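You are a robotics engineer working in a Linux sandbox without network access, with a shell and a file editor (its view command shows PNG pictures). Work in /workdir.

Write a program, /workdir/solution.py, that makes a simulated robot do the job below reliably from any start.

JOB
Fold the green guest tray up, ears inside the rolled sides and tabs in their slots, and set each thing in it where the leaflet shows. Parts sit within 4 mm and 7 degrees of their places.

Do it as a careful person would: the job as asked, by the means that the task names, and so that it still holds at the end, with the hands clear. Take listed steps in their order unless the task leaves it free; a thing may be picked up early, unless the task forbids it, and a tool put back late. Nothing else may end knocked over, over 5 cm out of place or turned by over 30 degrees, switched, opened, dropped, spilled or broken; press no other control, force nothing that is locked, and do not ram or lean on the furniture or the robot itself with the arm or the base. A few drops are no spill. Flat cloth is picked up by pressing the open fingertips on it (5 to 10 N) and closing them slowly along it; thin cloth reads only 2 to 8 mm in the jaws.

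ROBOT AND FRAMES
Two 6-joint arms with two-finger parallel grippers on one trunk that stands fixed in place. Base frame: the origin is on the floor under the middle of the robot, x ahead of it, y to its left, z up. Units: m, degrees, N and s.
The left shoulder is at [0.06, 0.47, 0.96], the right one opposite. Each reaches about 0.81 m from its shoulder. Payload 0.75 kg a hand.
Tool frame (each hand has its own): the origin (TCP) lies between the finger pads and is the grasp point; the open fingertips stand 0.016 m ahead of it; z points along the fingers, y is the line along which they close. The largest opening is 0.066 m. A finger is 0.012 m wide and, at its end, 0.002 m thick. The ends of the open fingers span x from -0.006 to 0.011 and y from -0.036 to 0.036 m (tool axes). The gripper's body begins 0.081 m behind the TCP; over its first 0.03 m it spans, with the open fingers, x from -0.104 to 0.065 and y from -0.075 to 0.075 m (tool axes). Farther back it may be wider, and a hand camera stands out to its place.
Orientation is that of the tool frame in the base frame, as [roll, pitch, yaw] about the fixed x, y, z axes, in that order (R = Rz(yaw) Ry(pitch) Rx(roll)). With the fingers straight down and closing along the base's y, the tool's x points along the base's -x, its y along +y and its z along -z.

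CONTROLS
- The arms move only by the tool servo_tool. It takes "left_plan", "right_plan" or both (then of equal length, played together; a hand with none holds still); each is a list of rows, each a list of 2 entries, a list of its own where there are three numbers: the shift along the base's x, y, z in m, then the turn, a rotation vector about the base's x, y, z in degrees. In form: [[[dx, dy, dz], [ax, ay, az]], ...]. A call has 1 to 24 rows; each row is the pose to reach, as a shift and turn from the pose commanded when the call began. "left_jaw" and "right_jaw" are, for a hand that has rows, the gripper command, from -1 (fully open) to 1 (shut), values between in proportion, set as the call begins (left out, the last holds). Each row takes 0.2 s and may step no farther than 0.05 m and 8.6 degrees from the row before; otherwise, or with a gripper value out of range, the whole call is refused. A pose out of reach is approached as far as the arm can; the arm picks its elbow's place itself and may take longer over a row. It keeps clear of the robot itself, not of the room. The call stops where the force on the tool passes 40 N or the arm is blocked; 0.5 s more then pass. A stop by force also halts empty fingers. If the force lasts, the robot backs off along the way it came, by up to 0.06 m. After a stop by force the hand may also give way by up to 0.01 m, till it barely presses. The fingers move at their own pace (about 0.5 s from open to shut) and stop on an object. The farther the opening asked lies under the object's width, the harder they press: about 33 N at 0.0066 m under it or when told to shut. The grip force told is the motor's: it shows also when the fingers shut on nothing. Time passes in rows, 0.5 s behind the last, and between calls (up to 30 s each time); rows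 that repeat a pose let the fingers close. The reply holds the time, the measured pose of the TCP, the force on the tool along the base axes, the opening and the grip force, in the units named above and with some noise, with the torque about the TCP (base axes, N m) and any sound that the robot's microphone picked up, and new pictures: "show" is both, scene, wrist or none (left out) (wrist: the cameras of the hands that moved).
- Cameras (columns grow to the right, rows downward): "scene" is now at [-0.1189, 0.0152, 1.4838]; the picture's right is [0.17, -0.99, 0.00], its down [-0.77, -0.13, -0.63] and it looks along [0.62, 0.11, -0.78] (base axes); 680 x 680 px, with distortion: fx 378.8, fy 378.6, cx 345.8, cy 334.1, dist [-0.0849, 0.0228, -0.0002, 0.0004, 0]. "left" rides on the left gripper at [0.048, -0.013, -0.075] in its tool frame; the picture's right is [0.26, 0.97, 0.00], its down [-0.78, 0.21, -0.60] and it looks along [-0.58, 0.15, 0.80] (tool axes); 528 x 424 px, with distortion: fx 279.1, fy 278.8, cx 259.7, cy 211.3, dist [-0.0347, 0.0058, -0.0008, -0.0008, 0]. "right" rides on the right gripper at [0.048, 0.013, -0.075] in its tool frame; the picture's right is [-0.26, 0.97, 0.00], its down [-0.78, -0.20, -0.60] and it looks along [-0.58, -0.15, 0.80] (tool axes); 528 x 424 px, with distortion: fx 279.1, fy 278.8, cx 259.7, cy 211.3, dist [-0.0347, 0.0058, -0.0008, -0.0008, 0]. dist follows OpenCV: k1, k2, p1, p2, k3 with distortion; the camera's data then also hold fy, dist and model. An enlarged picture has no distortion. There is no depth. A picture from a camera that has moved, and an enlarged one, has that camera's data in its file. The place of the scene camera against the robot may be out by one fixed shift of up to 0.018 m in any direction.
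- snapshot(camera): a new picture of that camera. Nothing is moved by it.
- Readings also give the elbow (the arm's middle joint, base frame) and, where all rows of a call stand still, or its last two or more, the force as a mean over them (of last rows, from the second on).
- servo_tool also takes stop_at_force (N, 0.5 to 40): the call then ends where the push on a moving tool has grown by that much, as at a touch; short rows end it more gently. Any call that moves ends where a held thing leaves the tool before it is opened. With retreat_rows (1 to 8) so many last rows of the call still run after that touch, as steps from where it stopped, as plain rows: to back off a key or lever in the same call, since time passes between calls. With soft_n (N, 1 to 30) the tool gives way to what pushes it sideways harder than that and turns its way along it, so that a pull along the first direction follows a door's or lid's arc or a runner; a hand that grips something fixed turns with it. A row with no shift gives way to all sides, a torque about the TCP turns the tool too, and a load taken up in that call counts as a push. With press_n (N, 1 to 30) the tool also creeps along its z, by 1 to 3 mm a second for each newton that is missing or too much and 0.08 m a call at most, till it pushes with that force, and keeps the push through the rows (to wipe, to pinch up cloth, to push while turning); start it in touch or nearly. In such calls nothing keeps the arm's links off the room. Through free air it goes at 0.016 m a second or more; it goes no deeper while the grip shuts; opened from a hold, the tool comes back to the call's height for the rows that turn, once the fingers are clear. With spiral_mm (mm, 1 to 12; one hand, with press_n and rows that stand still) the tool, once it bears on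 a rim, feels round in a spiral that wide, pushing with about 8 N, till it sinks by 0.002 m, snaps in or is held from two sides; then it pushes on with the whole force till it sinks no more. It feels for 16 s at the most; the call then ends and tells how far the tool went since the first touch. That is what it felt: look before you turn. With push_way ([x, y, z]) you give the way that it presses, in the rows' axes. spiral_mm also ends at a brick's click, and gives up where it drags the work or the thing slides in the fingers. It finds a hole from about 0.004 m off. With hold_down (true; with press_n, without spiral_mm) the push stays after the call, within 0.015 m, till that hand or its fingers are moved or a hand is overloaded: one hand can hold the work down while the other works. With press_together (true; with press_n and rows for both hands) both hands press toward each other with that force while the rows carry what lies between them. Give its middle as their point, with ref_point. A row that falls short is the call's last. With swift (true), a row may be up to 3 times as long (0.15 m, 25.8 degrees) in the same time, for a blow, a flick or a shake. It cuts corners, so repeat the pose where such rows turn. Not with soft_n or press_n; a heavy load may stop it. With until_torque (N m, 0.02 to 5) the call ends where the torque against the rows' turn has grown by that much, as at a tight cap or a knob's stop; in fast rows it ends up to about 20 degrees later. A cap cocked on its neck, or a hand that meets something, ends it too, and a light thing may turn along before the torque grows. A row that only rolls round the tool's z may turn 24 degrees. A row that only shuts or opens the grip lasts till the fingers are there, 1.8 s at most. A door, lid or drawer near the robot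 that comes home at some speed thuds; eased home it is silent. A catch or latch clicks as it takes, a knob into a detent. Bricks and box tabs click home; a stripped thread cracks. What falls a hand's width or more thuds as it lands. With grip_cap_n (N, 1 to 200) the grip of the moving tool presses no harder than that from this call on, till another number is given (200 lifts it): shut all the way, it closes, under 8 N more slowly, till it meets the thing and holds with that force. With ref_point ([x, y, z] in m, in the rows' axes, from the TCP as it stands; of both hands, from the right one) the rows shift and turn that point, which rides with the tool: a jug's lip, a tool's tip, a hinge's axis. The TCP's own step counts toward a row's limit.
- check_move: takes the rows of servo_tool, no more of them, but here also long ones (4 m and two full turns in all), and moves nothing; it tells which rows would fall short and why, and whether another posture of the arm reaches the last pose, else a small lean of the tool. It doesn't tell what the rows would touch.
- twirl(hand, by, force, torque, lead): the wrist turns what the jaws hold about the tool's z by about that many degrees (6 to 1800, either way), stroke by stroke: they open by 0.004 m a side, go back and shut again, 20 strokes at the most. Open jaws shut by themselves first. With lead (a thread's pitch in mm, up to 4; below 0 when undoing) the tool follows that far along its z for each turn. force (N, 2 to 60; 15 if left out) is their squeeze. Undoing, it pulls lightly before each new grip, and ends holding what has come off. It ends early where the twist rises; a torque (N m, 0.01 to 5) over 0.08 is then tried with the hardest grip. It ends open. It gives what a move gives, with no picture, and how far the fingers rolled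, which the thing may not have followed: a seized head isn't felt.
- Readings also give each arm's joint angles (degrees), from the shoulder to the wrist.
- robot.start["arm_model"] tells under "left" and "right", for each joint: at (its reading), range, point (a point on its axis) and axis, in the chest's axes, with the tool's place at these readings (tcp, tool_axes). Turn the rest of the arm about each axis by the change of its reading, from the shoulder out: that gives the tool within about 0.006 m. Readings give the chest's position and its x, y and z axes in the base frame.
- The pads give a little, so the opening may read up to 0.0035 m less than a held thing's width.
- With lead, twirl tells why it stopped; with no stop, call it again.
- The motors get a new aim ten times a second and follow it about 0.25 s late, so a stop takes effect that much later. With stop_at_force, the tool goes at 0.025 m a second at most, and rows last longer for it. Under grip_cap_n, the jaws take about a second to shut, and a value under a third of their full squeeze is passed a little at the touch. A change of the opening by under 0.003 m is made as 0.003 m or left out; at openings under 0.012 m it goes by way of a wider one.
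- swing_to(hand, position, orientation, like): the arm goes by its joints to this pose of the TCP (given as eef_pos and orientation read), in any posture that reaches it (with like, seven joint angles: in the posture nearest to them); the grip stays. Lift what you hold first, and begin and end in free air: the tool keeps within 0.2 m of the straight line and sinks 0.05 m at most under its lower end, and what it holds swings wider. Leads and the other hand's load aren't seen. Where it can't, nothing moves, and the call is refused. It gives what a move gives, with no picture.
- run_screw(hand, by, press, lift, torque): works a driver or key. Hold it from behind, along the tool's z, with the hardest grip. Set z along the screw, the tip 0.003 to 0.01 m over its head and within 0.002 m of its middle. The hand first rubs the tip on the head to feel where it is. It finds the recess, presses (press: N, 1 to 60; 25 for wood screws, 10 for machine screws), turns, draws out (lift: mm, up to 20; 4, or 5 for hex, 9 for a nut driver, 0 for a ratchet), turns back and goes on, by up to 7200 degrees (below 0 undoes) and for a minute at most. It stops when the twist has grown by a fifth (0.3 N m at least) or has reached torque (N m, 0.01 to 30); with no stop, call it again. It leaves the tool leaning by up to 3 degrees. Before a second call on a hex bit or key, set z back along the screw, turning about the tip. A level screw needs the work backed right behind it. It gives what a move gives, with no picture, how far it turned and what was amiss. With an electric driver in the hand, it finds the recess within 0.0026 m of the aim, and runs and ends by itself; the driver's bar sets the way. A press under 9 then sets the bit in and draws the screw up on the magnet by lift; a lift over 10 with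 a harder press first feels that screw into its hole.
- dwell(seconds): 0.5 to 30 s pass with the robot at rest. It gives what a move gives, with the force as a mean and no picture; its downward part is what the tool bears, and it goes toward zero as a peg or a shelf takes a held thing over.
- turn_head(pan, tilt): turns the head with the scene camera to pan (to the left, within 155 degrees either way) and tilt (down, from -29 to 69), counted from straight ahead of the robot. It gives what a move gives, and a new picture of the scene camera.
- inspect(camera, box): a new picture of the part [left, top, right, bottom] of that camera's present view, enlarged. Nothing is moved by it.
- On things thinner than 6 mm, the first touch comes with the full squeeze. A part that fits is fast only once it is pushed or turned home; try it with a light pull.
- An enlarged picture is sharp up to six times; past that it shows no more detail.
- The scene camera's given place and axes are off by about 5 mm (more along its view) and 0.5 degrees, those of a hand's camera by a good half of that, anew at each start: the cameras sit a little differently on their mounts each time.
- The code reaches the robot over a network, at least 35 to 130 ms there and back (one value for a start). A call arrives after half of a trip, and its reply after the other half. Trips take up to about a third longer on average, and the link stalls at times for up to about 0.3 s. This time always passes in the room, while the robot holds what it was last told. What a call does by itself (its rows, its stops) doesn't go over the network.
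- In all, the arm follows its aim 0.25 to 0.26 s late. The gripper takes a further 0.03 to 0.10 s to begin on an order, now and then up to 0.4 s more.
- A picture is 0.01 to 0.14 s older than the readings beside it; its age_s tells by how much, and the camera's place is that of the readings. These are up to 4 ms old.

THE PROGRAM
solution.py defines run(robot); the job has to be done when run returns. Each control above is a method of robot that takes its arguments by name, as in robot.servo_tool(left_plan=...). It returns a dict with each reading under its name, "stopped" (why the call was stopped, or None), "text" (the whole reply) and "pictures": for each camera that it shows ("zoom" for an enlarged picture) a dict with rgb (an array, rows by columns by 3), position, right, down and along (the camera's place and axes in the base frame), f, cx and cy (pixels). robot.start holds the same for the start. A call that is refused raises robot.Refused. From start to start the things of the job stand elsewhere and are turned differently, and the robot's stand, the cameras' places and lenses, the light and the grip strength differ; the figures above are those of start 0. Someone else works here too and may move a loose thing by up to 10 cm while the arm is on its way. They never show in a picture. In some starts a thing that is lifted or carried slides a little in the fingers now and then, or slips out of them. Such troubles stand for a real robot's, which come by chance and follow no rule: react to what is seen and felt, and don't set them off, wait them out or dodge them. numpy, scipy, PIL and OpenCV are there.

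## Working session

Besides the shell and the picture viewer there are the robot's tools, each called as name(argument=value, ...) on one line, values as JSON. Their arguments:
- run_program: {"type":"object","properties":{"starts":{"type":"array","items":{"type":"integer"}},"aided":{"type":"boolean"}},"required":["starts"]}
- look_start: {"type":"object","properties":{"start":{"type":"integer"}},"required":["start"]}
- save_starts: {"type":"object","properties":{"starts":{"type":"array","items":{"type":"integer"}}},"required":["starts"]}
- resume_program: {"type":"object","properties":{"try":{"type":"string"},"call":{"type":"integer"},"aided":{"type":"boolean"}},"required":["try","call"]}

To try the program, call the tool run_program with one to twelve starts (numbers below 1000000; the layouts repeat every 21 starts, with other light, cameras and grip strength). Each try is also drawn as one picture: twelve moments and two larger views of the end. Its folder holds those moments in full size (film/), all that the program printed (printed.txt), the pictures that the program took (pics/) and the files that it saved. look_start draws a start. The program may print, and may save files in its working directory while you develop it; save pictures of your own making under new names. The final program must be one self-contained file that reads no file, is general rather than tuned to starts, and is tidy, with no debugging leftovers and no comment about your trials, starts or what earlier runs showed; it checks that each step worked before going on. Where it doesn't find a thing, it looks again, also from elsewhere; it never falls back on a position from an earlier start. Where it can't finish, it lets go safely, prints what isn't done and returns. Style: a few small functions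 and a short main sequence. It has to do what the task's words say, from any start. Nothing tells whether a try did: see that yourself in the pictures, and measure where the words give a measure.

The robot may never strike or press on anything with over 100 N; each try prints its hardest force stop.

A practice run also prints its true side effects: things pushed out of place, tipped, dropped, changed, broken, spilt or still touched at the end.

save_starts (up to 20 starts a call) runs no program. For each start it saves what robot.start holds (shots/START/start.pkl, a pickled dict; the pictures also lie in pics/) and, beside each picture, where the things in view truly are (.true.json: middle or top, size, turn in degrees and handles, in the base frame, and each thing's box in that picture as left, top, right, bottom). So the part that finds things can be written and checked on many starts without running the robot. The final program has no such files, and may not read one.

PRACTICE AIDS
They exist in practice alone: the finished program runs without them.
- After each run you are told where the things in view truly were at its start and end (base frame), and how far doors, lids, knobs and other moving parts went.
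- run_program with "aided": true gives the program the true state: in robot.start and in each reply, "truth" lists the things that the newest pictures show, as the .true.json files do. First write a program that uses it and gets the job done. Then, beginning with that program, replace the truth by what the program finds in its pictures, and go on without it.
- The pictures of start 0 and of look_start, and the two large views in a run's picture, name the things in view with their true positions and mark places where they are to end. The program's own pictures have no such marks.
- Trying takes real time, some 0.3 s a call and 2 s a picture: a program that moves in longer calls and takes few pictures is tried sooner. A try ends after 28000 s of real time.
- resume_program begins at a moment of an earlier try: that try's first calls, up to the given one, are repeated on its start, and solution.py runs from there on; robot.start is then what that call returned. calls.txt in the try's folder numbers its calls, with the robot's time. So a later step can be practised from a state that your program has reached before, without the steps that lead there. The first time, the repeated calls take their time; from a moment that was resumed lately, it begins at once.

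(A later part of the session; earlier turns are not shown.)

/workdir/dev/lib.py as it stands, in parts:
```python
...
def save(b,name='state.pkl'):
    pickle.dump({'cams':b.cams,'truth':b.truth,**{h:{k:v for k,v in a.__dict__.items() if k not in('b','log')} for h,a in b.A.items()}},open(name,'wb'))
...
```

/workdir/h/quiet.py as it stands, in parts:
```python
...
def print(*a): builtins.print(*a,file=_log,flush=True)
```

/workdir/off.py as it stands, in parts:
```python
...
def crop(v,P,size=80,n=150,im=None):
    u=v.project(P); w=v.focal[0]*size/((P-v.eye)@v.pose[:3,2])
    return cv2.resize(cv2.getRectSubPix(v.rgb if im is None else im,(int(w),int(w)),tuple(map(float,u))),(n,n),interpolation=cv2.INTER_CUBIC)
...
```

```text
The tray is folded and filled.

start 65: the program ran to its end; ended at 1209 s after 516 calls; force stops 0; side effects: none; picture: runs/074_start65/film.png
truly, at the start (base frame, m): green guest tray middle [0.465, -0.042, 0.741], turned -83.0 degrees; mouthwash middle [0.572, -0.307, 0.776], turned 107.0 degrees; hand lotion middle [0.568, 0.231, 0.776], turned -153.0 degrees; guest soap middle [0.426, 0.232, 0.751], turned 4.0 degrees; cotton pad box middle [0.477, -0.285, 0.752], turned 148.0 degrees; lip balm tin middle [0.505, 0.22, 0.75], turned -16.0 degrees; green guest tray left front ear middle [0.374, 0.075, 0.741], turned to -0.0 degrees (shut 90.0, open 0.0); green guest tray left wall top middle [0.446, 0.107, 0.741], turned to -0.0 degrees (shut 90.0, open 0.0); green guest tray left inner wall middle [0.443, 0.13, 0.741], turned to -0.0 degrees (shut 90.0, open 0.0); green guest tray left outer wall middle [0.449, 0.084, 0.741], turned to 0.0 degrees (shut 90.0, open 0.0); green guest tray right front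 ear middle [0.406, -0.178, 0.741], turned to 0.0 degrees (shut 90.0, open 0.0); green guest tray front wall middle [0.388, -0.052, 0.741], turned to -0.0 degrees (shut 90.0, open 0.0); green guest tray left back ear middle [0.523, 0.094, 0.741], turned to 0.0 degrees (shut 90.0, open 0.0); green guest tray right outer wall middle [0.481, -0.168, 0.741], turned to 0.0 degrees (shut 90.0, open 0.0); green guest tray right wall top middle [0.484, -0.191, 0.741], turned to -0.0 degrees (shut 90.0, open 0.0); small trim ring middle [0.422, 0.319, 0.754], turned -90.0 degrees
truly, at the end (base frame, m): green guest tray middle [0.421, -0.004, 0.741], turned -87.0 degrees; mouthwash middle [0.446, 0.052, 0.778], turned -100.0 degrees; hand lotion middle [0.448, 0.0, 0.778], turned -60.0 degrees; guest soap middle [0.393, 0.038, 0.753], turned 93.0 degrees; cotton pad box middle [0.397, -0.048, 0.754], turned 92.0 degrees; lip balm tin middle [0.45, -0.058, 0.752], turned -61.0 degrees; large flush button middle [0.422, 0.465, 0.761], turned -90.0 degrees; small flush button middle [0.422, 0.392, 0.761], turned -90.0 degrees; small trim ring middle [0.422, 0.319, 0.754], turned -90.0 degrees; cover plate middle [0.546, 0.381, 0.767], turned -90.0 degrees; back plate middle [0.522, 0.615, 0.769], turned -90.0 degrees; flush plate board middle [0.552, 0.605, 0.749], turned -90.0 degrees; flush plate leaflet middle [0.684, 0.545, 0.897], turned -90.0 degrees; green guest tray right wall top middle [0.426, -0.107, 0.783], turned to 90.5 degrees (shut 90.0, open 0.0); green guest tray left wall top middle [0.416, 0.1, 0.783], turned to 90.1 degrees (shut 90.0, open 0.0); green guest tray right outer wall middle [0.426, -0.11, 0.762], turned to 89.4 degrees (shut 90.0, open 0.0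)
truly, parts that move: green guest tray left front ear turns from 90 (shut) to 0 (open) degrees: -0 at the start, -25.3 to 163.7 on the way, 89.5 at the end; green guest tray left wall top turns from 90 (shut) to 0 (open) degrees: -0 at the start, -0 to 101.6 on the way, 90.1 at the end; green guest tray left inner wall turns from 90 (shut) to 0 (open) degrees: -0 at the start, -0 to 109.2 on the way, 89.8 at the end; green guest tray left outer wall turns from 90 (shut) to 0 (open) degrees: 0 at the start, 0 to 89.8 on the way, 89.4 at the end; green guest tray right front ear turns from 90 (shut) to 0 (open) degrees: 0 at the start, -25.3 to 162.8 on the way, 89.5 at the end; green guest tray front wall turns from 90 (shut) to 0 (open) degrees: -0 at the start, -0 to 147.7 on the way, 89.7 at the end; green guest tray left back ear turns from 90 (shut) to 0 (open) degrees: 0 at the start, -17 to 161.7 on the way, 89.5 at the end; green guest tray right outer wall turns from 90 (shut) to 0 (open) degrees: 0 at the start, 0 to 89.7 on the way, 89.4 at the end
The tray is folded and filled.

start 66: the program ran to its end; ended at 1651 s after 716 calls; force stops 0; side effects: none; picture: runs/074_start66/film.png
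truly, at the start (base frame, m): green guest tray middle [0.468, 0.07, 0.741], turned -94.0 degrees; mouthwash middle [0.406, -0.169, 0.776], turned -83.0 degrees; hand lotion middle [0.38, 0.304, 0.776], turned -148.0 degrees; guest soap middle [0.435, 0.32, 0.751], turned -90.0 degrees; cotton pad box middle [0.636, -0.182, 0.752], turned 111.0 degrees; lip balm tin middle [0.547, 0.316, 0.75], turned -134.0 degrees; green guest tray left front ear middle [0.402, 0.202, 0.741], turned to -0.0 degrees (shut 90.0, open 0.0); green guest tray right front ear middle [0.385, -0.052, 0.741], turned to 0.0 degrees (shut 90.0, open 0.0); green guest tray left outer wall middle [0.477, 0.196, 0.741], turned to 0.0 degrees (shut 90.0, open 0.0); green guest tray left wall top middle [0.478, 0.22, 0.741], turned to -0.0 degrees (shut 90.0, open 0.0); green guest tray left inner wall middle [0.48, 0.243, 0.741], turned to -0.0 degrees (shut 90.0, open 0.0); green guest tray front wall middle [0.392, 0.075, 0.741], turned to -0.0 degrees (shut 90.0, open 0.0); green guest tray right inner wall middle [0.457, -0.103, 0.741], turned to -0.0 degrees (shut 90.0, open 0.0); green guest tray right wall top middle [0.458, -0.08, 0.741], turned to -0.0 degrees (shut 90.0, open 0.0); green guest tray right outer wall middle [0.46, -0.057, 0.741], turned to 0.0 degrees (shut 90.0, open 0.0); small trim ring middle [0.422, 0.419, 0.754], turned -90.0 degrees
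truly, at the end (base frame, m): green guest tray middle [0.424, 0.003, 0.741], turned -90.0 degrees; mouthwash middle [0.45, 0.059, 0.778], turned -52.0 degrees; hand lotion middle [0.453, 0.002, 0.778], turned -27.0 degrees; guest soap middle [0.399, 0.045, 0.753], turned -90.0 degrees; cotton pad box middle [0.399, -0.041, 0.754], turned -89.0 degrees; lip balm tin middle [0.451, -0.053, 0.752], turned -163.0 degrees; small flush button middle [0.422, 0.492, 0.761], turned -90.0 degrees; small trim ring middle [0.422, 0.419, 0.754], turned -90.0 degrees; large flush button middle [0.422, 0.565, 0.761], turned -90.0 degrees; cover plate middle [0.546, 0.481, 0.767], turned -90.0 degrees; back plate middle [0.522, 0.715, 0.769], turned -90.0 degrees; green guest tray left wall top middle [0.424, 0.107, 0.783], turned to 89.2 degrees (shut 90.0, open 0.0); green guest tray left front ear middle [0.392, 0.106, 0.761], turned to 89.5 degrees (shut 90.0, open 0.0); flush plate board middle [0.552, 0.705, 0.749], turned -90.0 degrees; green guest tray right wall top middle [0.425, -0.101, 0.783], turned to 89.7 degrees (shut 90.0, open 0.0); green guest tray left outer wall middle [0.424, 0.109, 0.762], turned to 89.4 degrees (shut 90.0, open 0.0)
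truly, parts that move: green guest tray left front ear turns from 90 (shut) to 0 (open) degrees: -0 at the start, -21.3 to 161.9 on the way, 89.5 at the end; green guest tray right front ear turns from 90 (shut) to 0 (open) degrees: 0 at the start, -21.3 to 163 on the way, 89.5 at the end; green guest tray left outer wall turns from 90 (shut) to 0 (open) degrees: 0 at the start, 0 to 89.7 on the way, 89.4 at the end; green guest tray left wall top turns from 90 (shut) to 0 (open) degrees: -0 at the start, -0 to 101.5 on the way, 89.2 at the end; green guest tray left inner wall turns from 90 (shut) to 0 (open) degrees: -0 at the start, -0 to 107.2 on the way, 90.6 at the end; green guest tray front wall turns from 90 (shut) to 0 (open) degrees: -0 at the start, -0 to 146.3 on the way, 90 at the end; green guest tray right inner wall turns from 90 (shut) to 0 (open) degrees: -0 at the start, -0 to 106 on the way, 90.6 at the end; green guest tray right wall top turns from 90 (shut) to 0 (open) degrees: -0 at the start, -0 to 101.1 on the way, 89.7 at the end
The tray is folded and filled.

start 67: the program ran to its end; ended at 1385 s after 576 calls; force stops 0; side effects: none; picture: runs/074_start67/film.png
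truly, at the start (base frame, m): green guest tray middle [0.442, 0.091, 0.741], turned -104.0 degrees; mouthwash middle [0.473, -0.149, 0.776], turned -122.0 degrees; hand lotion middle [0.62, 0.345, 0.776], turned 85.0 degrees; guest soap middle [0.356, 0.34, 0.751], turned -107.0 degrees; cotton pad box middle [0.382, -0.145, 0.752], turned -36.0 degrees; lip balm tin middle [0.473, 0.372, 0.75], turned -105.0 degrees; green guest tray left front ear middle [0.401, 0.233, 0.741], turned to -0.0 degrees (shut 90.0, open 0.0); green guest tray left wall top middle [0.48, 0.236, 0.741], turned to -0.0 degrees (shut 90.0, open 0.0); green guest tray left inner wall middle [0.485, 0.258, 0.741], turned to -0.0 degrees (shut 90.0, open 0.0); green guest tray left outer wall middle [0.474, 0.214, 0.741], turned to 0.0 degrees (shut 90.0, open 0.0); green guest tray right front ear middle [0.338, -0.014, 0.741], turned to 0.0 degrees (shut 90.0, open 0.0); green guest tray front wall middle [0.368, 0.11, 0.741], turned to -0.0 degrees (shut 90.0, open 0.0); small trim ring middle [0.372, 0.469, 0.754], turned -90.0 degrees; green guest tray right inner wall middle [0.399, -0.077, 0.741], turned to -0.0 degrees (shut 90.0, open 0.0); green guest tray right wall top middle [0.405, -0.055, 0.741], turned to -0.0 degrees (shut 90.0, open 0.0); green guest tray right outer wall middle [0.411, -0.032, 0.741], turned to 0.0 degrees (shut 90.0, open 0.0)
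truly, at the end (base frame, m): green guest tray middle [0.378, 0.094, 0.741], turned -89.0 degrees; mouthwash middle [0.403, 0.151, 0.778], turned -1.0 degrees; hand lotion middle [0.407, 0.094, 0.778], turned 116.0 degrees; guest soap middle [0.352, 0.136, 0.753], turned -89.0 degrees; cotton pad box middle [0.352, 0.053, 0.754], turned -88.0 degrees; lip balm tin middle [0.404, 0.039, 0.752], turned 61.0 degrees; small trim ring middle [0.372, 0.469, 0.754], turned -90.0 degrees; small flush button middle [0.372, 0.542, 0.761], turned -90.0 degrees; large flush button middle [0.372, 0.615, 0.761], turned -90.0 degrees; cover plate middle [0.496, 0.531, 0.767], turned -90.0 degrees; green guest tray left wall top middle [0.376, 0.198, 0.783], turned to 88.7 degrees (shut 90.0, open 0.0); green guest tray left outer wall middle [0.375, 0.2, 0.762], turned to 89.4 degrees (shut 90.0, open 0.0); green guest tray left front ear middle [0.343, 0.197, 0.761], turned to 89.5 degrees (shut 90.0, open 0.0); green guest tray left inner wall middle [0.376, 0.196, 0.763], turned to 91.2 degrees (shut 90.0, open 0.0); flush plate leaflet middle [0.634, 0.695, 0.897], turned -90.0 degrees; back plate middle [0.472, 0.765, 0.769], turned -90.0 degrees
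truly, parts that move: green guest tray left front ear turns from 90 (shut) to 0 (open) degrees: -0 at the start, -11 to 162.1 on the way, 89.5 at the end; green guest tray left wall top turns from 90 (shut) to 0 (open) degrees: -0 at the start, -0 to 102 on the way, 88.7 at the end; green guest tray left inner wall turns from 90 (shut) to 0 (open) degrees: -0 at the start, -0 to 107.3 on the way, 91.2 at the end; green guest tray left outer wall turns from 90 (shut) to 0 (open) degrees: 0 at the start, 0 to 90 on the way, 89.4 at the end; green guest tray right front ear turns from 90 (shut) to 0 (open) degrees: 0 at the start, -11 to 164.4 on the way, 89.5 at the end; green guest tray front wall turns from 90 (shut) to 0 (open) degrees: -0 at the start, -0 to 142.6 on the way, 89.4 at the end; green guest tray right inner wall turns from 90 (shut) to 0 (open) degrees: -0 at the start, -0 to 104.3 on the way, 89.4 at the end; green guest tray right wall top turns from 90 (shut) to 0 (open) degrees: -0 at the start, -0 to 104.2 on the way, 91 at the end
The tray is folded and filled.

start 69: the program ran to its end; ended at 230 s after 106 calls; force stops 0; side effects: none; picture: runs/074_start69/film.png
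truly, at the start (base frame, m): green guest tray middle [0.401, -0.031, 0.741], turned -100.0 degrees; mouthwash middle [0.418, -0.287, 0.776], turned 80.0 degrees; hand lotion middle [0.544, 0.204, 0.776], turned 80.0 degrees; guest soap middle [0.332, 0.22, 0.751], turned -89.0 degrees; cotton pad box middle [0.313, -0.269, 0.752], turned 47.0 degrees; lip balm tin middle [0.272, 0.233, 0.75], turned 176.0 degrees; green guest tray left front ear middle [0.348, 0.107, 0.741], turned to -0.0 degrees (shut 90.0, open 0.0); green guest tray right inner wall middle [0.372, -0.202, 0.741], turned to -0.0 degrees (shut 90.0, open 0.0); green guest tray front wall middle [0.325, -0.018, 0.741], turned to -0.0 degrees (shut 90.0, open 0.0); green guest tray right wall top middle [0.376, -0.179, 0.741], turned to -0.0 degrees (shut 90.0, open 0.0); green guest tray right outer wall middle [0.379, -0.156, 0.741], turned to 0.0 degrees (shut 90.0, open 0.0); green guest tray right front ear middle [0.305, -0.144, 0.741], turned to 0.0 degrees (shut 90.0, open 0.0); green guest tray left outer wall middle [0.423, 0.094, 0.741], turned to 0.0 degrees (shut 90.0, open 0.0); green guest tray right back ear middle [0.454, -0.17, 0.741], turned to 0.0 degrees (shut 90.0, open 0.0); green guest tray left wall top middle [0.427, 0.117, 0.741], turned to -0.0 degrees (shut 90.0, open 0.0); green guest tray left inner wall middle [0.43, 0.139, 0.741], turned to -0.0 degrees (shut 90.0, open 0.0)
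truly, at the end (base frame, m): green guest tray middle [0.401, -0.031, 0.741], turned -100.0 degrees; mouthwash middle [0.397, -0.326, 0.755], turned 149.0 degrees; hand lotion middle [0.544, 0.204, 0.776], turned 80.0 degrees; guest soap middle [0.332, 0.22, 0.751], turned -89.0 degrees; cotton pad box middle [0.313, -0.269, 0.752], turned 47.0 degrees; lip balm tin middle [0.272, 0.233, 0.75], turned 176.0 degrees; large flush button middle [0.322, 0.465, 0.761], turned -90.0 degrees; small flush button middle [0.322, 0.392, 0.761], turned -90.0 degrees; cover plate middle [0.446, 0.381, 0.767], turned -90.0 degrees; small trim ring middle [0.322, 0.319, 0.754], turned -90.0 degrees; back plate middle [0.422, 0.615, 0.769], turned -90.0 degrees; flush plate leaflet middle [0.584, 0.545, 0.897], turned -90.0 degrees; flush plate board middle [0.452, 0.605, 0.749], turned -90.0 degrees; green guest tray right inner wall middle [0.372, -0.202, 0.741], turned to -0.0 degrees (shut 90.0, open 0.0); green guest tray right wall top middle [0.376, -0.179, 0.741], turned to -0.0 degrees (shut 90.0, open 0.0); green guest tray right outer wall middle [0.379, -0.156, 0.741], turned to 0.0 degrees (shut 90.0, open 0.0)
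truly, parts that move: green guest tray left front ear turns from 90 (shut) to 0 (open) degrees: -0 at the start, -0 to -0 on the way, -0 at the end; green guest tray right inner wall turns from 90 (shut) to 0 (open) degrees: -0 at the start, -0 to -0 on the way, -0 at the end; green guest tray front wall turns from 90 (shut) to 0 (open) degrees: -0 at the start, -0 to -0 on the way, -0 at the end; green guest tray right wall top turns from 90 (shut) to 0 (open) degrees: -0 at the start, -0 to -0 on the way, -0 at the end; green guest tray right outer wall turns from 90 (shut) to 0 (open) degrees: 0 at the start, 0 to 0 on the way, 0 at the end; green guest tray right front ear turns from 90 (shut) to 0 (open) degrees: 0 at the start, 0 to 0 on the way, 0 at the end; green guest tray left outer wall turns from 90 (shut) to 0 (open) degrees: 0 at the start, 0 to 0 on the way, 0 at the end; green guest tray right back ear turns from 90 (shut) to 0 (open) degrees: 0 at the start, 0 to 0 on the way, 0 at the end
Setback: stopped in row 10 (right hand): the held thing left the tool; the commanded pose is now the measured one
Not done: folding and filling the tray (not to be found: mouthwash).

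start 72: the program ran to its end; ended at 5165 s after 2531 calls; force stops 0; side effects: none; picture: runs/074_start72/film.png
truly, at the start (base frame, m): green guest tray middle [0.44, 0.057, 0.741], turned -99.0 degrees; mouthwash middle [0.344, -0.151, 0.776], turned -65.0 degrees; hand lotion middle [0.402, 0.296, 0.776], turned 113.0 degrees; guest soap middle [0.618, 0.327, 0.751], turned -54.0 degrees; cotton pad box middle [0.412, -0.194, 0.752], turned 180.0 degrees; lip balm tin middle [0.515, 0.322, 0.75], turned -91.0 degrees; green guest tray right front ear middle [0.345, -0.056, 0.741], turned to 0.0 degrees (shut 90.0, open 0.0); green guest tray left front ear middle [0.387, 0.195, 0.741], turned to -0.0 degrees (shut 90.0, open 0.0); green guest tray right inner wall middle [0.412, -0.114, 0.741], turned to -0.0 degrees (shut 90.0, open 0.0); green guest tray right wall top middle [0.416, -0.091, 0.741], turned to -0.0 degrees (shut 90.0, open 0.0); green guest tray right outer wall middle [0.42, -0.068, 0.741], turned to 0.0 degrees (shut 90.0, open 0.0); green guest tray front wall middle [0.364, 0.07, 0.741], turned to -0.0 degrees (shut 90.0, open 0.0); green guest tray left outer wall middle [0.461, 0.182, 0.741], turned to 0.0 degrees (shut 90.0, open 0.0); green guest tray left wall top middle [0.465, 0.205, 0.741], turned to -0.0 degrees (shut 90.0, open 0.0); green guest tray left inner wall middle [0.469, 0.228, 0.741], turned to -0.0 degrees (shut 90.0, open 0.0); green guest tray right back ear middle [0.494, -0.081, 0.741], turned to 0.0 degrees (shut 90.0, open 0.0)
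truly, at the end (base frame, m): green guest tray middle [0.386, 0.053, 0.741], turned -89.0 degrees; mouthwash middle [0.501, -0.202, 0.776], turned -64.0 degrees; hand lotion middle [0.399, 0.32, 0.776], turned 128.0 degrees; guest soap middle [0.618, 0.327, 0.751], turned -54.0 degrees; cotton pad box middle [0.412, -0.194, 0.752], turned 180.0 degrees; lip balm tin middle [0.515, 0.322, 0.75], turned -91.0 degrees; small flush button middle [0.372, 0.492, 0.761], turned -90.0 degrees; small trim ring middle [0.372, 0.419, 0.754], turned -90.0 degrees; large flush button middle [0.372, 0.565, 0.761], turned -90.0 degrees; cover plate middle [0.496, 0.481, 0.767], turned -90.0 degrees; green guest tray left wall top middle [0.383, 0.156, 0.783], turned to 88.3 degrees (shut 90.0, open 0.0); green guest tray left outer wall middle [0.383, 0.159, 0.762], turned to 89.3 degrees (shut 90.0, open 0.0); green guest tray left inner wall middle [0.383, 0.154, 0.763], turned to 90.7 degrees (shut 90.0, open 0.0); green guest tray left back ear middle [0.415, 0.157, 0.76], turned to 89.5 degrees (shut 90.0, open 0.0); back plate middle [0.472, 0.715, 0.769], turned -90.0 degrees; flush plate leaflet middle [0.634, 0.645, 0.897], turned -90.0 degrees
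truly, parts that move: green guest tray right front ear turns from 90 (shut) to 0 (open) degrees: 0 at the start, -21.7 to 160.8 on the way, 89.5 at the end; green guest tray left front ear turns from 90 (shut) to 0 (open) degrees: -0 at the start, -21.7 to 167.9 on the way, 89.5 at the end; green guest tray right inner wall turns from 90 (shut) to 0 (open) degrees: -0 at the start, -0 to 105.4 on the way, 84.7 at the end; green guest tray right wall top turns from 90 (shut) to 0 (open) degrees: -0 at the start, -0 to 101.3 on the way, 95.8 at the end; green guest tray right outer wall turns from 90 (shut) to 0 (open) degrees: 0 at the start, 0 to 90.2 on the way, 89.4 at the end; green guest tray front wall turns from 90 (shut) to 0 (open) degrees: -0 at the start, -0 to 146.4 on the way, 90 at the end; green guest tray left outer wall turns from 90 (shut) to 0 (open) degrees: 0 at the start, 0 to 89.7 on the way, 89.3 at the end; green guest tray left wall top turns from 90 (shut) to 0 (open) degrees: -0 at the start, -0 to 101 on the way, 88.3 at the end
Not done: folding and filling the tray (the tries are used up).

start 76: the program ran to its end; ended at 2480 s after 974 calls; force stops 0; side effects: none; picture: runs/074_start76/film.png
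truly, at the start (base frame, m): green guest tray middle [0.446, 0.026, 0.741], turned 92.0 degrees; mouthwash middle [0.43, -0.191, 0.776], turned -98.0 degrees; hand lotion middle [0.634, 0.318, 0.776], turned -48.0 degrees; guest soap middle [0.378, 0.306, 0.751], turned -73.0 degrees; cotton pad box middle [0.346, -0.195, 0.752], turned -174.0 degrees; lip balm tin middle [0.456, 0.304, 0.75], turned -111.0 degrees; green guest tray right back ear middle [0.366, 0.151, 0.741], turned to 0.0 degrees (shut 90.0, open 0.0); green guest tray right wall top middle [0.441, 0.176, 0.741], turned to -0.0 degrees (shut 90.0, open 0.0); green guest tray right outer wall middle [0.442, 0.153, 0.741], turned to 0.0 degrees (shut 90.0, open 0.0); green guest tray right inner wall middle [0.44, 0.199, 0.741], turned to -0.0 degrees (shut 90.0, open 0.0); green guest tray right front ear middle [0.517, 0.156, 0.741], turned to 0.0 degrees (shut 90.0, open 0.0); green guest tray back wall middle [0.369, 0.023, 0.741], turned to -0.0 degrees (shut 90.0, open 0.0); green guest tray left back ear middle [0.374, -0.104, 0.741], turned to 0.0 degrees (shut 90.0, open 0.0); guest tray leaflet middle [0.621, 0.02, 0.888], turned -88.0 degrees; green guest tray left outer wall middle [0.45, -0.101, 0.741], turned to 0.0 degrees (shut 90.0, open 0.0); green guest tray left wall top middle [0.451, -0.124, 0.741], turned to -0.0 degrees (shut 90.0, open 0.0)
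truly, at the end (base frame, m): green guest tray middle [0.383, 0.046, 0.741], turned 89.0 degrees; mouthwash middle [0.354, -0.009, 0.778], turned -99.0 degrees; hand lotion middle [0.353, 0.046, 0.778], turned -33.0 degrees; guest soap middle [0.407, 0.004, 0.753], turned 90.0 degrees; cotton pad box middle [0.408, 0.088, 0.754], turned -91.0 degrees; lip balm tin middle [0.358, 0.102, 0.752], turned -127.0 degrees; small flush button middle [0.372, 0.492, 0.761], turned -90.0 degrees; small trim ring middle [0.372, 0.419, 0.754], turned -90.0 degrees; large flush button middle [0.372, 0.565, 0.761], turned -90.0 degrees; cover plate middle [0.496, 0.481, 0.767], turned -90.0 degrees; green guest tray right wall top middle [0.385, 0.15, 0.783], turned to 88.0 degrees (shut 90.0, open 0.0); green guest tray right outer wall middle [0.385, 0.152, 0.762], turned to 89.4 degrees (shut 90.0, open 0.0); green guest tray right inner wall middle [0.385, 0.148, 0.763], turned to 91.8 degrees (shut 90.0, open 0.0); back plate middle [0.472, 0.715, 0.769], turned -90.0 degrees; flush plate leaflet middle [0.634, 0.645, 0.897], turned -90.0 degrees; flush plate board middle [0.502, 0.705, 0.749], turned -90.0 degrees
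truly, parts that move: green guest tray right back ear turns from 90 (shut) to 0 (open) degrees: 0 at the start, -28.7 to 165.6 on the way, 89.5 at the end; green guest tray right wall top turns from 90 (shut) to 0 (open) degrees: -0 at the start, -0 to 101.4 on the way, 88 at the end; green guest tray right outer wall turns from 90 (shut) to 0 (open) degrees: 0 at the start, 0 to 89.8 on the way, 89.4 at the end; green guest tray right inner wall turns from 90 (shut) to 0 (open) degrees: -0 at the start, -0 to 110 on the way, 91.8 at the end; green guest tray right front ear turns from 90 (shut) to 0 (open) degrees: 0 at the start, -56.2 to 169.6 on the way, 89.5 at the end; green guest tray back wall turns from 90 (shut) to 0 (open) degrees: -0 at the start, -0 to 149.8 on the way, 89.4 at the end; green guest tray left back ear turns from 90 (shut) to 0 (open) degrees: 0 at the start, -28.7 to 162.4 on the way, 89.5 at the end; green guest tray left outer wall turns from 90 (shut) to 0 (open) degrees: 0 at the start, 0 to 89.6 on the way, 89.4 at the end
Setback: the cotton pad box is not where it was
Setback: the cotton pad box is not in the hand
Setback: the cotton pad box is not where it was
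Setback: the cotton pad box is not in the hand
Setback: the cotton pad box is not where it was
The tray is folded and filled.

start 81: the program ran to its end; ended at 1450 s after 597 calls; force stops 0; side effects: none; picture: runs/074_start81/film.png
truly, at the start (base frame, m): green guest tray middle [0.481, -0.022, 0.741], turned -91.0 degrees; mouthwash middle [0.465, -0.301, 0.776], turned -108.0 degrees; hand lotion middle [0.375, 0.244, 0.776], turned 14.0 degrees; guest soap middle [0.552, 0.215, 0.751], turned -70.0 degrees; cotton pad box middle [0.632, -0.303, 0.752], turned 19.0 degrees; lip balm tin middle [0.653, 0.235, 0.75], turned 98.0 degrees; green guest tray right front ear middle [0.404, -0.149, 0.741], turned to 0.0 degrees (shut 90.0, open 0.0); green guest tray right wall top middle [0.48, -0.172, 0.741], turned to -0.0 degrees (shut 90.0, open 0.0); green guest tray right inner wall middle [0.479, -0.195, 0.741], turned to -0.0 degrees (shut 90.0, open 0.0); green guest tray right outer wall middle [0.48, -0.149, 0.741], turned to 0.0 degrees (shut 90.0, open 0.0); back plate middle [0.522, 0.615, 0.769], turned -90.0 degrees; green guest tray front wall middle [0.404, -0.021, 0.741], turned to -0.0 degrees (shut 90.0, open 0.0); flush plate board middle [0.552, 0.605, 0.749], turned -90.0 degrees; green guest tray right back ear middle [0.555, -0.15, 0.741], turned to 0.0 degrees (shut 90.0, open 0.0); cross brace middle [0.657, 0.855, 0.764], turned -90.0 degrees; green guest tray back wall middle [0.558, -0.023, 0.741], turned to -0.0 degrees (shut 90.0, open 0.0)
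truly, at the end (base frame, m): green guest tray middle [0.429, -0.033, 0.741], turned -92.0 degrees; mouthwash middle [0.458, 0.02, 0.778], turned 25.0 degrees; hand lotion middle [0.456, -0.034, 0.778], turned 131.0 degrees; guest soap middle [0.404, 0.009, 0.753], turned 87.0 degrees; cotton pad box middle [0.401, -0.076, 0.754], turned 87.0 degrees; lip balm tin middle [0.452, -0.09, 0.752], turned 167.0 degrees; large flush button middle [0.422, 0.465, 0.761], turned -90.0 degrees; small flush button middle [0.422, 0.392, 0.761], turned -90.0 degrees; small trim ring middle [0.422, 0.319, 0.754], turned -90.0 degrees; cover plate middle [0.546, 0.381, 0.767], turned -90.0 degrees; back plate middle [0.522, 0.615, 0.769], turned -90.0 degrees; flush plate board middle [0.552, 0.605, 0.749], turned -90.0 degrees; green guest tray right wall top middle [0.425, -0.137, 0.783], turned to 89.6 degrees (shut 90.0, open 0.0); green guest tray right front ear middle [0.393, -0.135, 0.761], turned to 89.5 degrees (shut 90.0, open 0.0); flush plate leaflet middle [0.684, 0.545, 0.897], turned -90.0 degrees; green guest tray right outer wall middle [0.425, -0.139, 0.762], turned to 89.4 degrees (shut 90.0, open 0.0)
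truly, parts that move: green guest tray right front ear turns from 90 (shut) to 0 (open) degrees: 0 at the start, -13.6 to 165.5 on the way, 89.5 at the end; green guest tray right wall top turns from 90 (shut) to 0 (open) degrees: -0 at the start, -0 to 101.1 on the way, 89.6 at the end; green guest tray right inner wall turns from 90 (shut) to 0 (open) degrees: -0 at the start, -0 to 103.6 on the way, 90.7 at the end; green guest tray right outer wall turns from 90 (shut) to 0 (open) degrees: 0 at the start, 0 to 89.6 on the way, 89.4 at the end; green guest tray front wall turns from 90 (shut) to 0 (open) degrees: -0 at the start, -0 to 143.8 on the way, 89.4 at the end; green guest tray right back ear turns from 90 (shut) to 0 (open) degrees: 0 at the start, -26.7 to 168.9 on the way, 89.5 at the end; green guest tray back wall turns from 90 (shut) to 0 (open) degrees: -0 at the start, -0 to 148.2 on the way, 90.6 at the end; green guest tray left front ear turns from 90 (shut) to 0 (open) degrees: -0 at the start, -13.6 to 163.7 on the way, 89.5 at the end
The tray is folded and filled.
```

View /workdir/runs/074_start72/film.png

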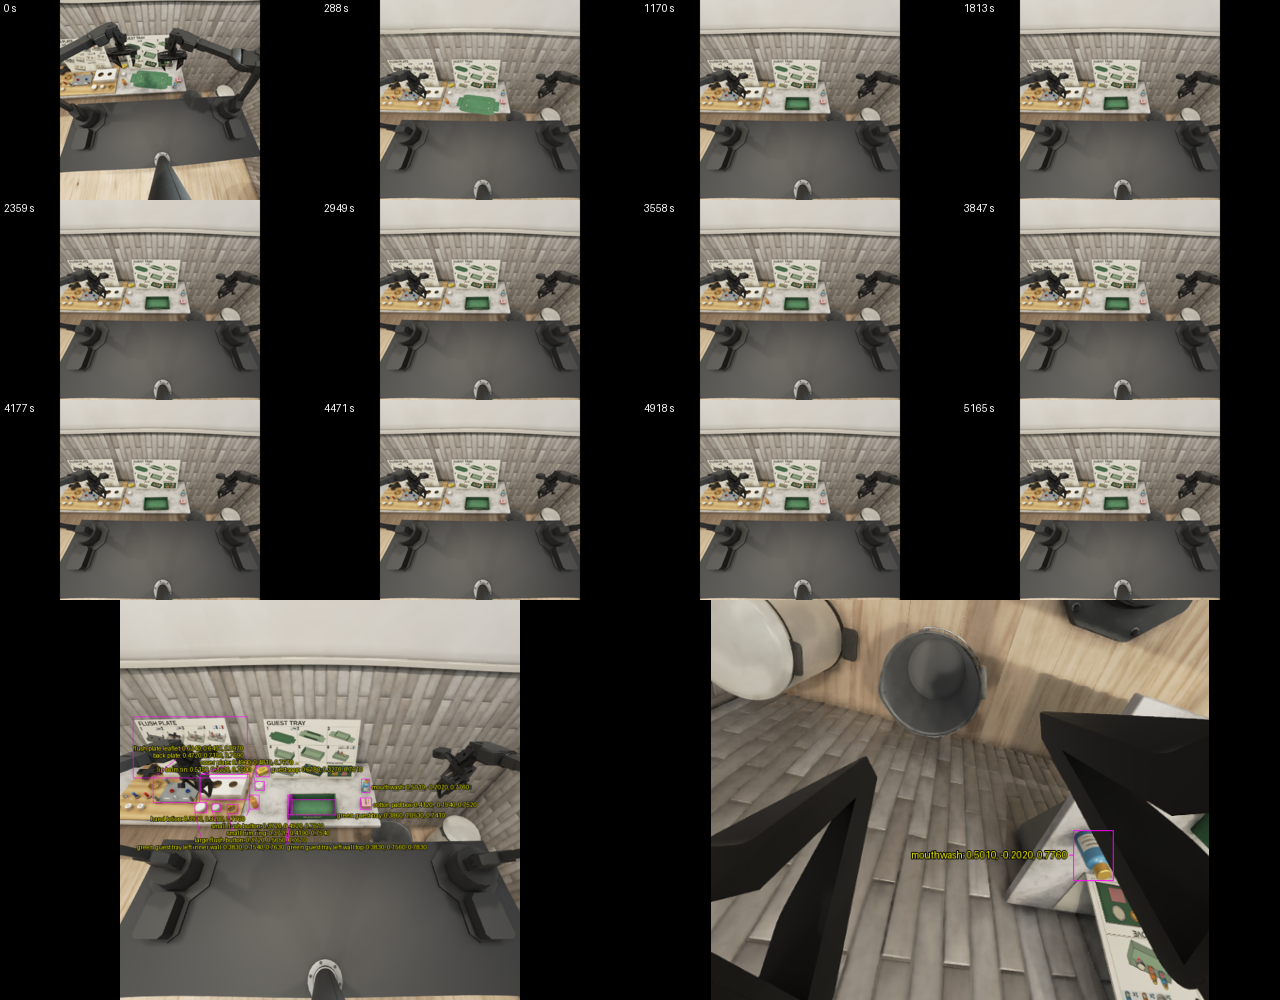

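```bash
cd /workdir; ls runs/074_start72/pics | wc -l; grep -n "turn_head" runs/074_start72/calls.txt | head -30 | tr '\n' ';'; ls runs/074_start72/pics | sed -n 60,130p | grep png | tr '\n' ' '
```

```text
864
3:3 10.4 s turn_head;5:5 11.6 s turn_head;62:62 138.6 s turn_head;87:87 196.7 s turn_head;114:114 255.7 s turn_head;128:128 289.2 s turn_head;153:153 356.7 s turn_head;172:172 395.1 s turn_head;198:198 466.4 s turn_head;226:226 539.2 s turn_head;252:252 598.2 s turn_head;280:280 659.6 s turn_head;306:306 722.5 s turn_head;329:329 781.9 s turn_head;346:346 841.0 s turn_head;363:363 898.9 s turn_head;401:401 977.3 s turn_head;435:435 1050.6 s turn_head;476:476 1137.7 s turn_head;488:488 1170.2 s turn_head;531:531 1252.6 s turn_head;572:572 1333.4 s turn_head;613:613 1414.5 s turn_head;651:651 1489.8 s turn_head;693:693 1570.6 s turn_head;736:736 1653.1 s turn_head;777:777 1736.9 s turn_head;814:814 1813.1 s turn_head;836:836 1855.1 s turn_head;877:877 1933.4 s turn_head;081_zoom.png 088_left.png 1003_scene.png 1004_zoom.png 1005_zoom.png 1006_zoom.png 1008_left.png 1013_right.png 1041_scene.png 1042_zoom.png 1043_zoom.png 1044_zoom.png 1046_left.png 1060_scene.png 1061_zoom.png 1062_zoom.png 1063_zoom.png 1065_left.png 1078_right.png 108_scene.png 109_zoom.png 1105_scene.png 1106_zoom.png 1107_zoom.png 1108_zoom.png 110_zoom.png 1110_left.png 1119_right.png 111_zoom.png 1148_scene.png 1149_zoom.png 1150_zoom.png 1151_zoom.png 1153_left.png 1160_right.png 117_right.png 
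```

```bash
cd /workdir && ls runs/074_start72/pics | grep -E '^(3[4-9]|4[0-9])[0-9]_.*png' | tr '\n' ' '; python3 - <<'E'
from PIL import Image
import glob
fs=['runs/074_start72/pics/%s_zoom.png'%n for n in ('364','402','436','477')]
ims=[Image.open(f) for f in fs]; print(ims[0].size)
W=Image.new('RGB',(1360,760))
for k,im in enumerate(ims):
    w,h=im.size; W.paste(im.crop((int(w*.15),int(h*.28),int(w*.95),int(h*.73))).resize((680,380),Image.LANCZOS),((k%2)*680,(k//2)*380))
W.save('pics/m.png')
E
```

```text
344_scene.png 345_zoom.png 346_zoom.png 347_zoom.png 349_left.png 355_right.png 368_scene.png 369_zoom.png 370_zoom.png 371_zoom.png 373_left.png 386_scene.png 387_zoom.png 388_zoom.png 389_zoom.png 392_right.png 404_scene.png 405_zoom.png 406_zoom.png 407_zoom.png 409_right.png 419_left.png 443_scene.png 444_zoom.png 445_zoom.png 446_zoom.png 448_left.png 455_right.png 478_scene.png 479_zoom.png 480_zoom.png 481_zoom.png 483_left.png 488_right.png Traceback (most recent call last):
  File "<stdin>", line 4, in <module>
    fp = builtins.open(filename, "rb")
FileNotFoundError: [Errno 2] No such file or directory: 'runs/074_start72/pics/364_zoom.png'
```

View /workdir/pics/m.png

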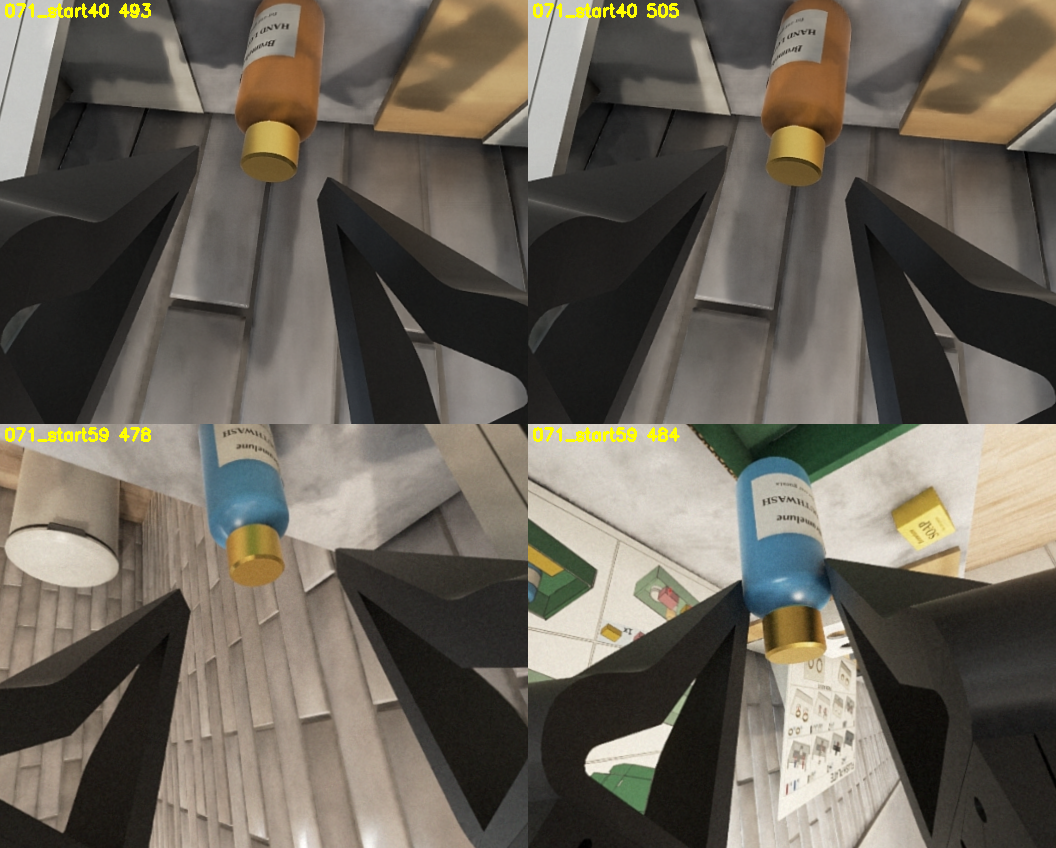

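```bash
cd /workdir && python3 - <<'E'
from PIL import Image
import glob
fs=['runs/074_start72/pics/%s_zoom.png'%n for n in ('405','444','479','1004')]
ims=[Image.open(f) for f in fs]; print(ims[0].size)
W=Image.new('RGB',(1200,680))
for k,im in enumerate(ims):
    w,h=im.size; W.paste(im.crop((int(w*.15),int(h*.28),int(w*.95),int(h*.73))).resize((600,340),Image.LANCZOS),((k%2)*600,(k//2)*340))
W.save('pics/m.png')
E
```

```text
(680, 680)
```

View /workdir/pics/m.png

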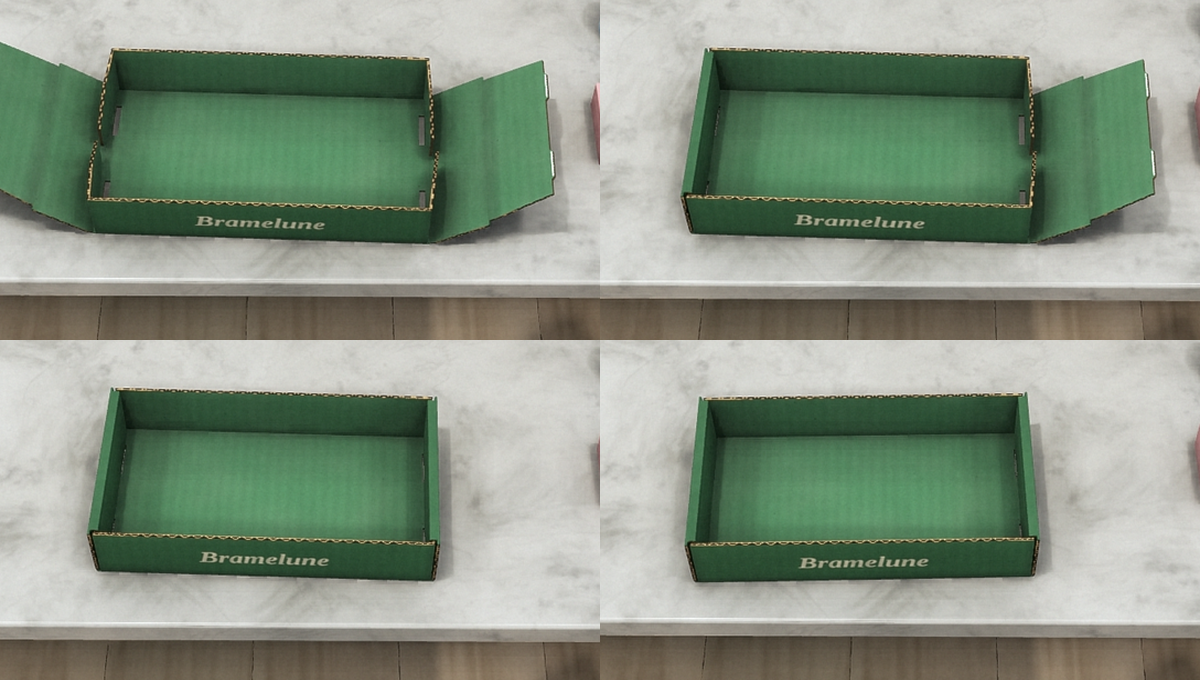

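```bash
cd /workdir && cat dv.py off.py | head -70; cat runs/074_start72/pics/479_zoom.json; sed -n 401,437p runs/074_start72/calls.txt | tr '\n' ';'
```

```text
exec(open('/workdir/off.py').read())
def load(run):
    return [d for f in sorted(glob.glob(f'/workdir/runs/{run}*/data.pkl')) for d in [dict(x,run=f.split('/')[-2]) for x in pickle.load(open(f,'rb'))]]
def view_of(d):
    v=View.__new__(View); v.rgb=d['rgb'].astype(np.float32); v.focal,v.centre,v.pose,v.stated=d['focal'],d['centre'],d['pose'].copy(),d['stated']; return v
def wire(v,tray,im=None,col=(255,0,255)):
    im=np.clip(v.rgb,0,255).astype(np.uint8).copy() if im is None else im
    for p in tray.polygons(): cv2.polylines(im,[np.round(v.project(p)*16).astype(np.int32)],True,col,1,cv2.LINE_AA,4)
    return im
def label(im,t): cv2.putText(im,t,(4,16),0,0.55,(255,255,0),2); return im
def bench_at(path):
    st=pickle.load(open(path,'rb')); rig=NoRig(); things=leaflet_things()
    for h,d in zip(rig.hands,st['hands']): h.__dict__.update(d)
    for t,p in zip(things,st['things']): t.pose=p
    b=Bench.__new__(Bench); b.__dict__.update(st['rest']); b.rig,b.tray,b.things=rig,Tray(*st['tray']),things; return b
def why(side,steps,obs,touch):
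    w=[]
    for i,step in enumerate(steps):
        j=solve(side,step.pose); w.append((602-np.linalg.norm(shoulder_to_wrist(side,step.pose)),'reach',i))
        w+=[(v,'lo%d'%k,i) for k,v in enumerate(j-JOINT_LOW)]+[(v,'hi%d'%k,i) for k,v in enumerate(JOINT_HIGH-j)]
        P=hand_points(step); w+=[(b.distance(P),'hand' if isinstance(b,OtherHand) else 'box%d'%k,i) for k,b in enumerate(obs)]+[(b.distance(P[:len(BODY)]),'pan%d'%k,i) for k,b in enumerate(touch)]
    return '%d:%s@%d'%min(w)
def explain(b,f,*a):
    def approach(hand,options):
        options=list(options); o=b.rig.other(hand); obs=b.obstacles()+([OtherHand(o.st)] if getattr(o,'st',None) else []); touch=b.panels(PADDING)+[b.table()]
        print(' '.join('%d/'%k+why(hand.side,moved(st,b.tray.pose),obs,touch) for k,st in enumerate(options)))
        st,room=roomiest(options,lambda st:margin(hand.side,moved(st,b.tray.pose),obs,touch),2); hand.st=st[-1].moved(b.tray.pose); return st
    b.approach=approach; f(b,*a)
import glob,pickle,sys,time
exec(''.join(open(f).read() for f in sorted(glob.glob('/workdir/src/*.py'))))
np.set_printoptions(precision=2, suppress=True, linewidth=170)
def sets():
    for f in sorted(glob.glob('/workdir/runs/04[34]*/out.pkl'),key=lambda f:int(f.split('start')[1].split('/')[0])):
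        yield int(f.split('start')[1].split('/')[0]),pickle.load(open(f,'rb'))
def truths(*rs):
    T={}
    for r in rs:
        for t in r.get('truth') or []: T[t['name'].replace('green guest ','')]=t
    return T
def mm(p): return np.array(p)*1000-TABLE_HEIGHT*Z
def mont(ims,c,name='m',k=1):
    ims=[cv2.resize(np.clip(i,0,255).astype(np.uint8),None,fx=k,fy=k,interpolation=cv2.INTER_AREA) for i in ims]
    h,w=max(i.shape[0] for i in ims),max(i.shape[1] for i in ims); o=np.zeros((h*((len(ims)+c-1)//c),w*c,3),np.uint8)
    for n,i in enumerate(ims): o[n//c*h:n//c*h+i.shape[0],n%c*w:n%c*w+i.shape[1]]=i
    cv2.imwrite(f'/workdir/pics/{name}.png',o[:,:,::-1])
def dots(im,P,col,r=0):
    for u,v in np.round(P).astype(int):
        if 0<=u<im.shape[1] and 0<=v<im.shape[0]: im[max(v-r,0):v+r+1,max(u-r,0):u+r+1]=col
class FakeRobot:
    def __init__(s,d): s.start=d['start']
def calib(d,idx=(0,1,2,3,5,6,7,8)):
    rig=Rig(FakeRobot(d)); tray=Tray(np.eye(4))
    roughly_place(View(d['scene']['pictures']['scene']),tray); rough=tray.pose.copy()
    scene=View(d['zooms'][0]['pictures']['zoom']); shots={}
    for k,h in enumerate(rig.hands):
        shots[h]=[(View(r['pictures'][n]),q) for n,q,r in [d['hand'][10*k+i] for i in idx]]
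        for v,q in shots[h]: v.pose=h.camera(q,v.stated)
    shares=calibrate(rig,tray,scene,shots)
    return rig,tray,scene,shots,shares,rough
cal=pickle.load(open('/workdir/cal.pkl','rb'))
def true_error(s,T):
    c=mm(T['tray']['centre']); return flat_pose(c[0],c[1],wrap(T['tray']['yaw']+90,180))@inverse(cal[s][2])
def crop(v,P,size=80,n=150,im=None):
    u=v.project(P); w=v.focal[0]*size/((P-v.eye)@v.pose[:3,2])
    return cv2.resize(cv2.getRectSubPix(v.rgb if im is None else im,(int(w),int(w)),tuple(map(float,u))),(n,n),interpolation=cv2.INTER_CUBIC)
def solid(t,shrink=1.5):
    l,w,h=np.array(t['size'])*1000; c=mm(t['centre']); P=flat_pose(c[0],c[1],t['yaw'])
    if l==w:
        h=50 if h>50 else h; a=np.arange(0,360,15); return apply(P,np.vstack([np.c_[cos(a)*(l/2-shrink),sin(a)*(l/2-shrink),z+0*a] for z in (shrink,h-shrink)]))
    return apply(P,np.array(list(product((-l/2+shrink,l/2-shrink),(-w/2+shrink,w/2-shrink),(shrink,h-shrink)))))
{"position": [-0.1185, 0.0001, 1.4826], "right": [0.0016, -1.0, 0.0], "down": [-0.7872, -0.0013, -0.6167], "along": [0.6167, 0.001, -0.7872], "f": 1268.3, "cx": 406.9, "cy": 262.9, "age_s": 0.034}401 977.3 s turn_head;402 977.4 s inspect;403 982.3 s inspect;404 982.4 s inspect;405 992.1 s servo_tool;406 992.2 s snapshot;407 995.1 s servo_tool;408 996.1 s servo_tool;409 997.1 s servo_tool;410 999.5 s servo_tool;411 1001.7 s servo_tool;412 1006.1 s servo_tool;413 1006.1 s snapshot;414 1009.0 s servo_tool;415 1010.0 s servo_tool;416 1011.0 s servo_tool;417 1013.8 s servo_tool;418 1014.7 s servo_tool;419 1015.7 s servo_tool;420 1016.7 s servo_tool;421 1020.9 s servo_tool;422 1022.2 s servo_tool;423 1023.8 s servo_tool;424 1024.8 s servo_tool;425 1025.8 s servo_tool;426 1027.7 s servo_tool;427 1029.1 s servo_tool;428 1030.1 s servo_tool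;429 1035.5 s servo_tool;430 1037.6 s servo_tool;431 1038.8 s servo_tool;432 1040.6 s servo_tool;433 1045.0 s servo_tool;434 1049.6 s servo_tool;435 1050.6 s turn_head;436 1050.8 s inspect;437 1054.8 s inspect;
```

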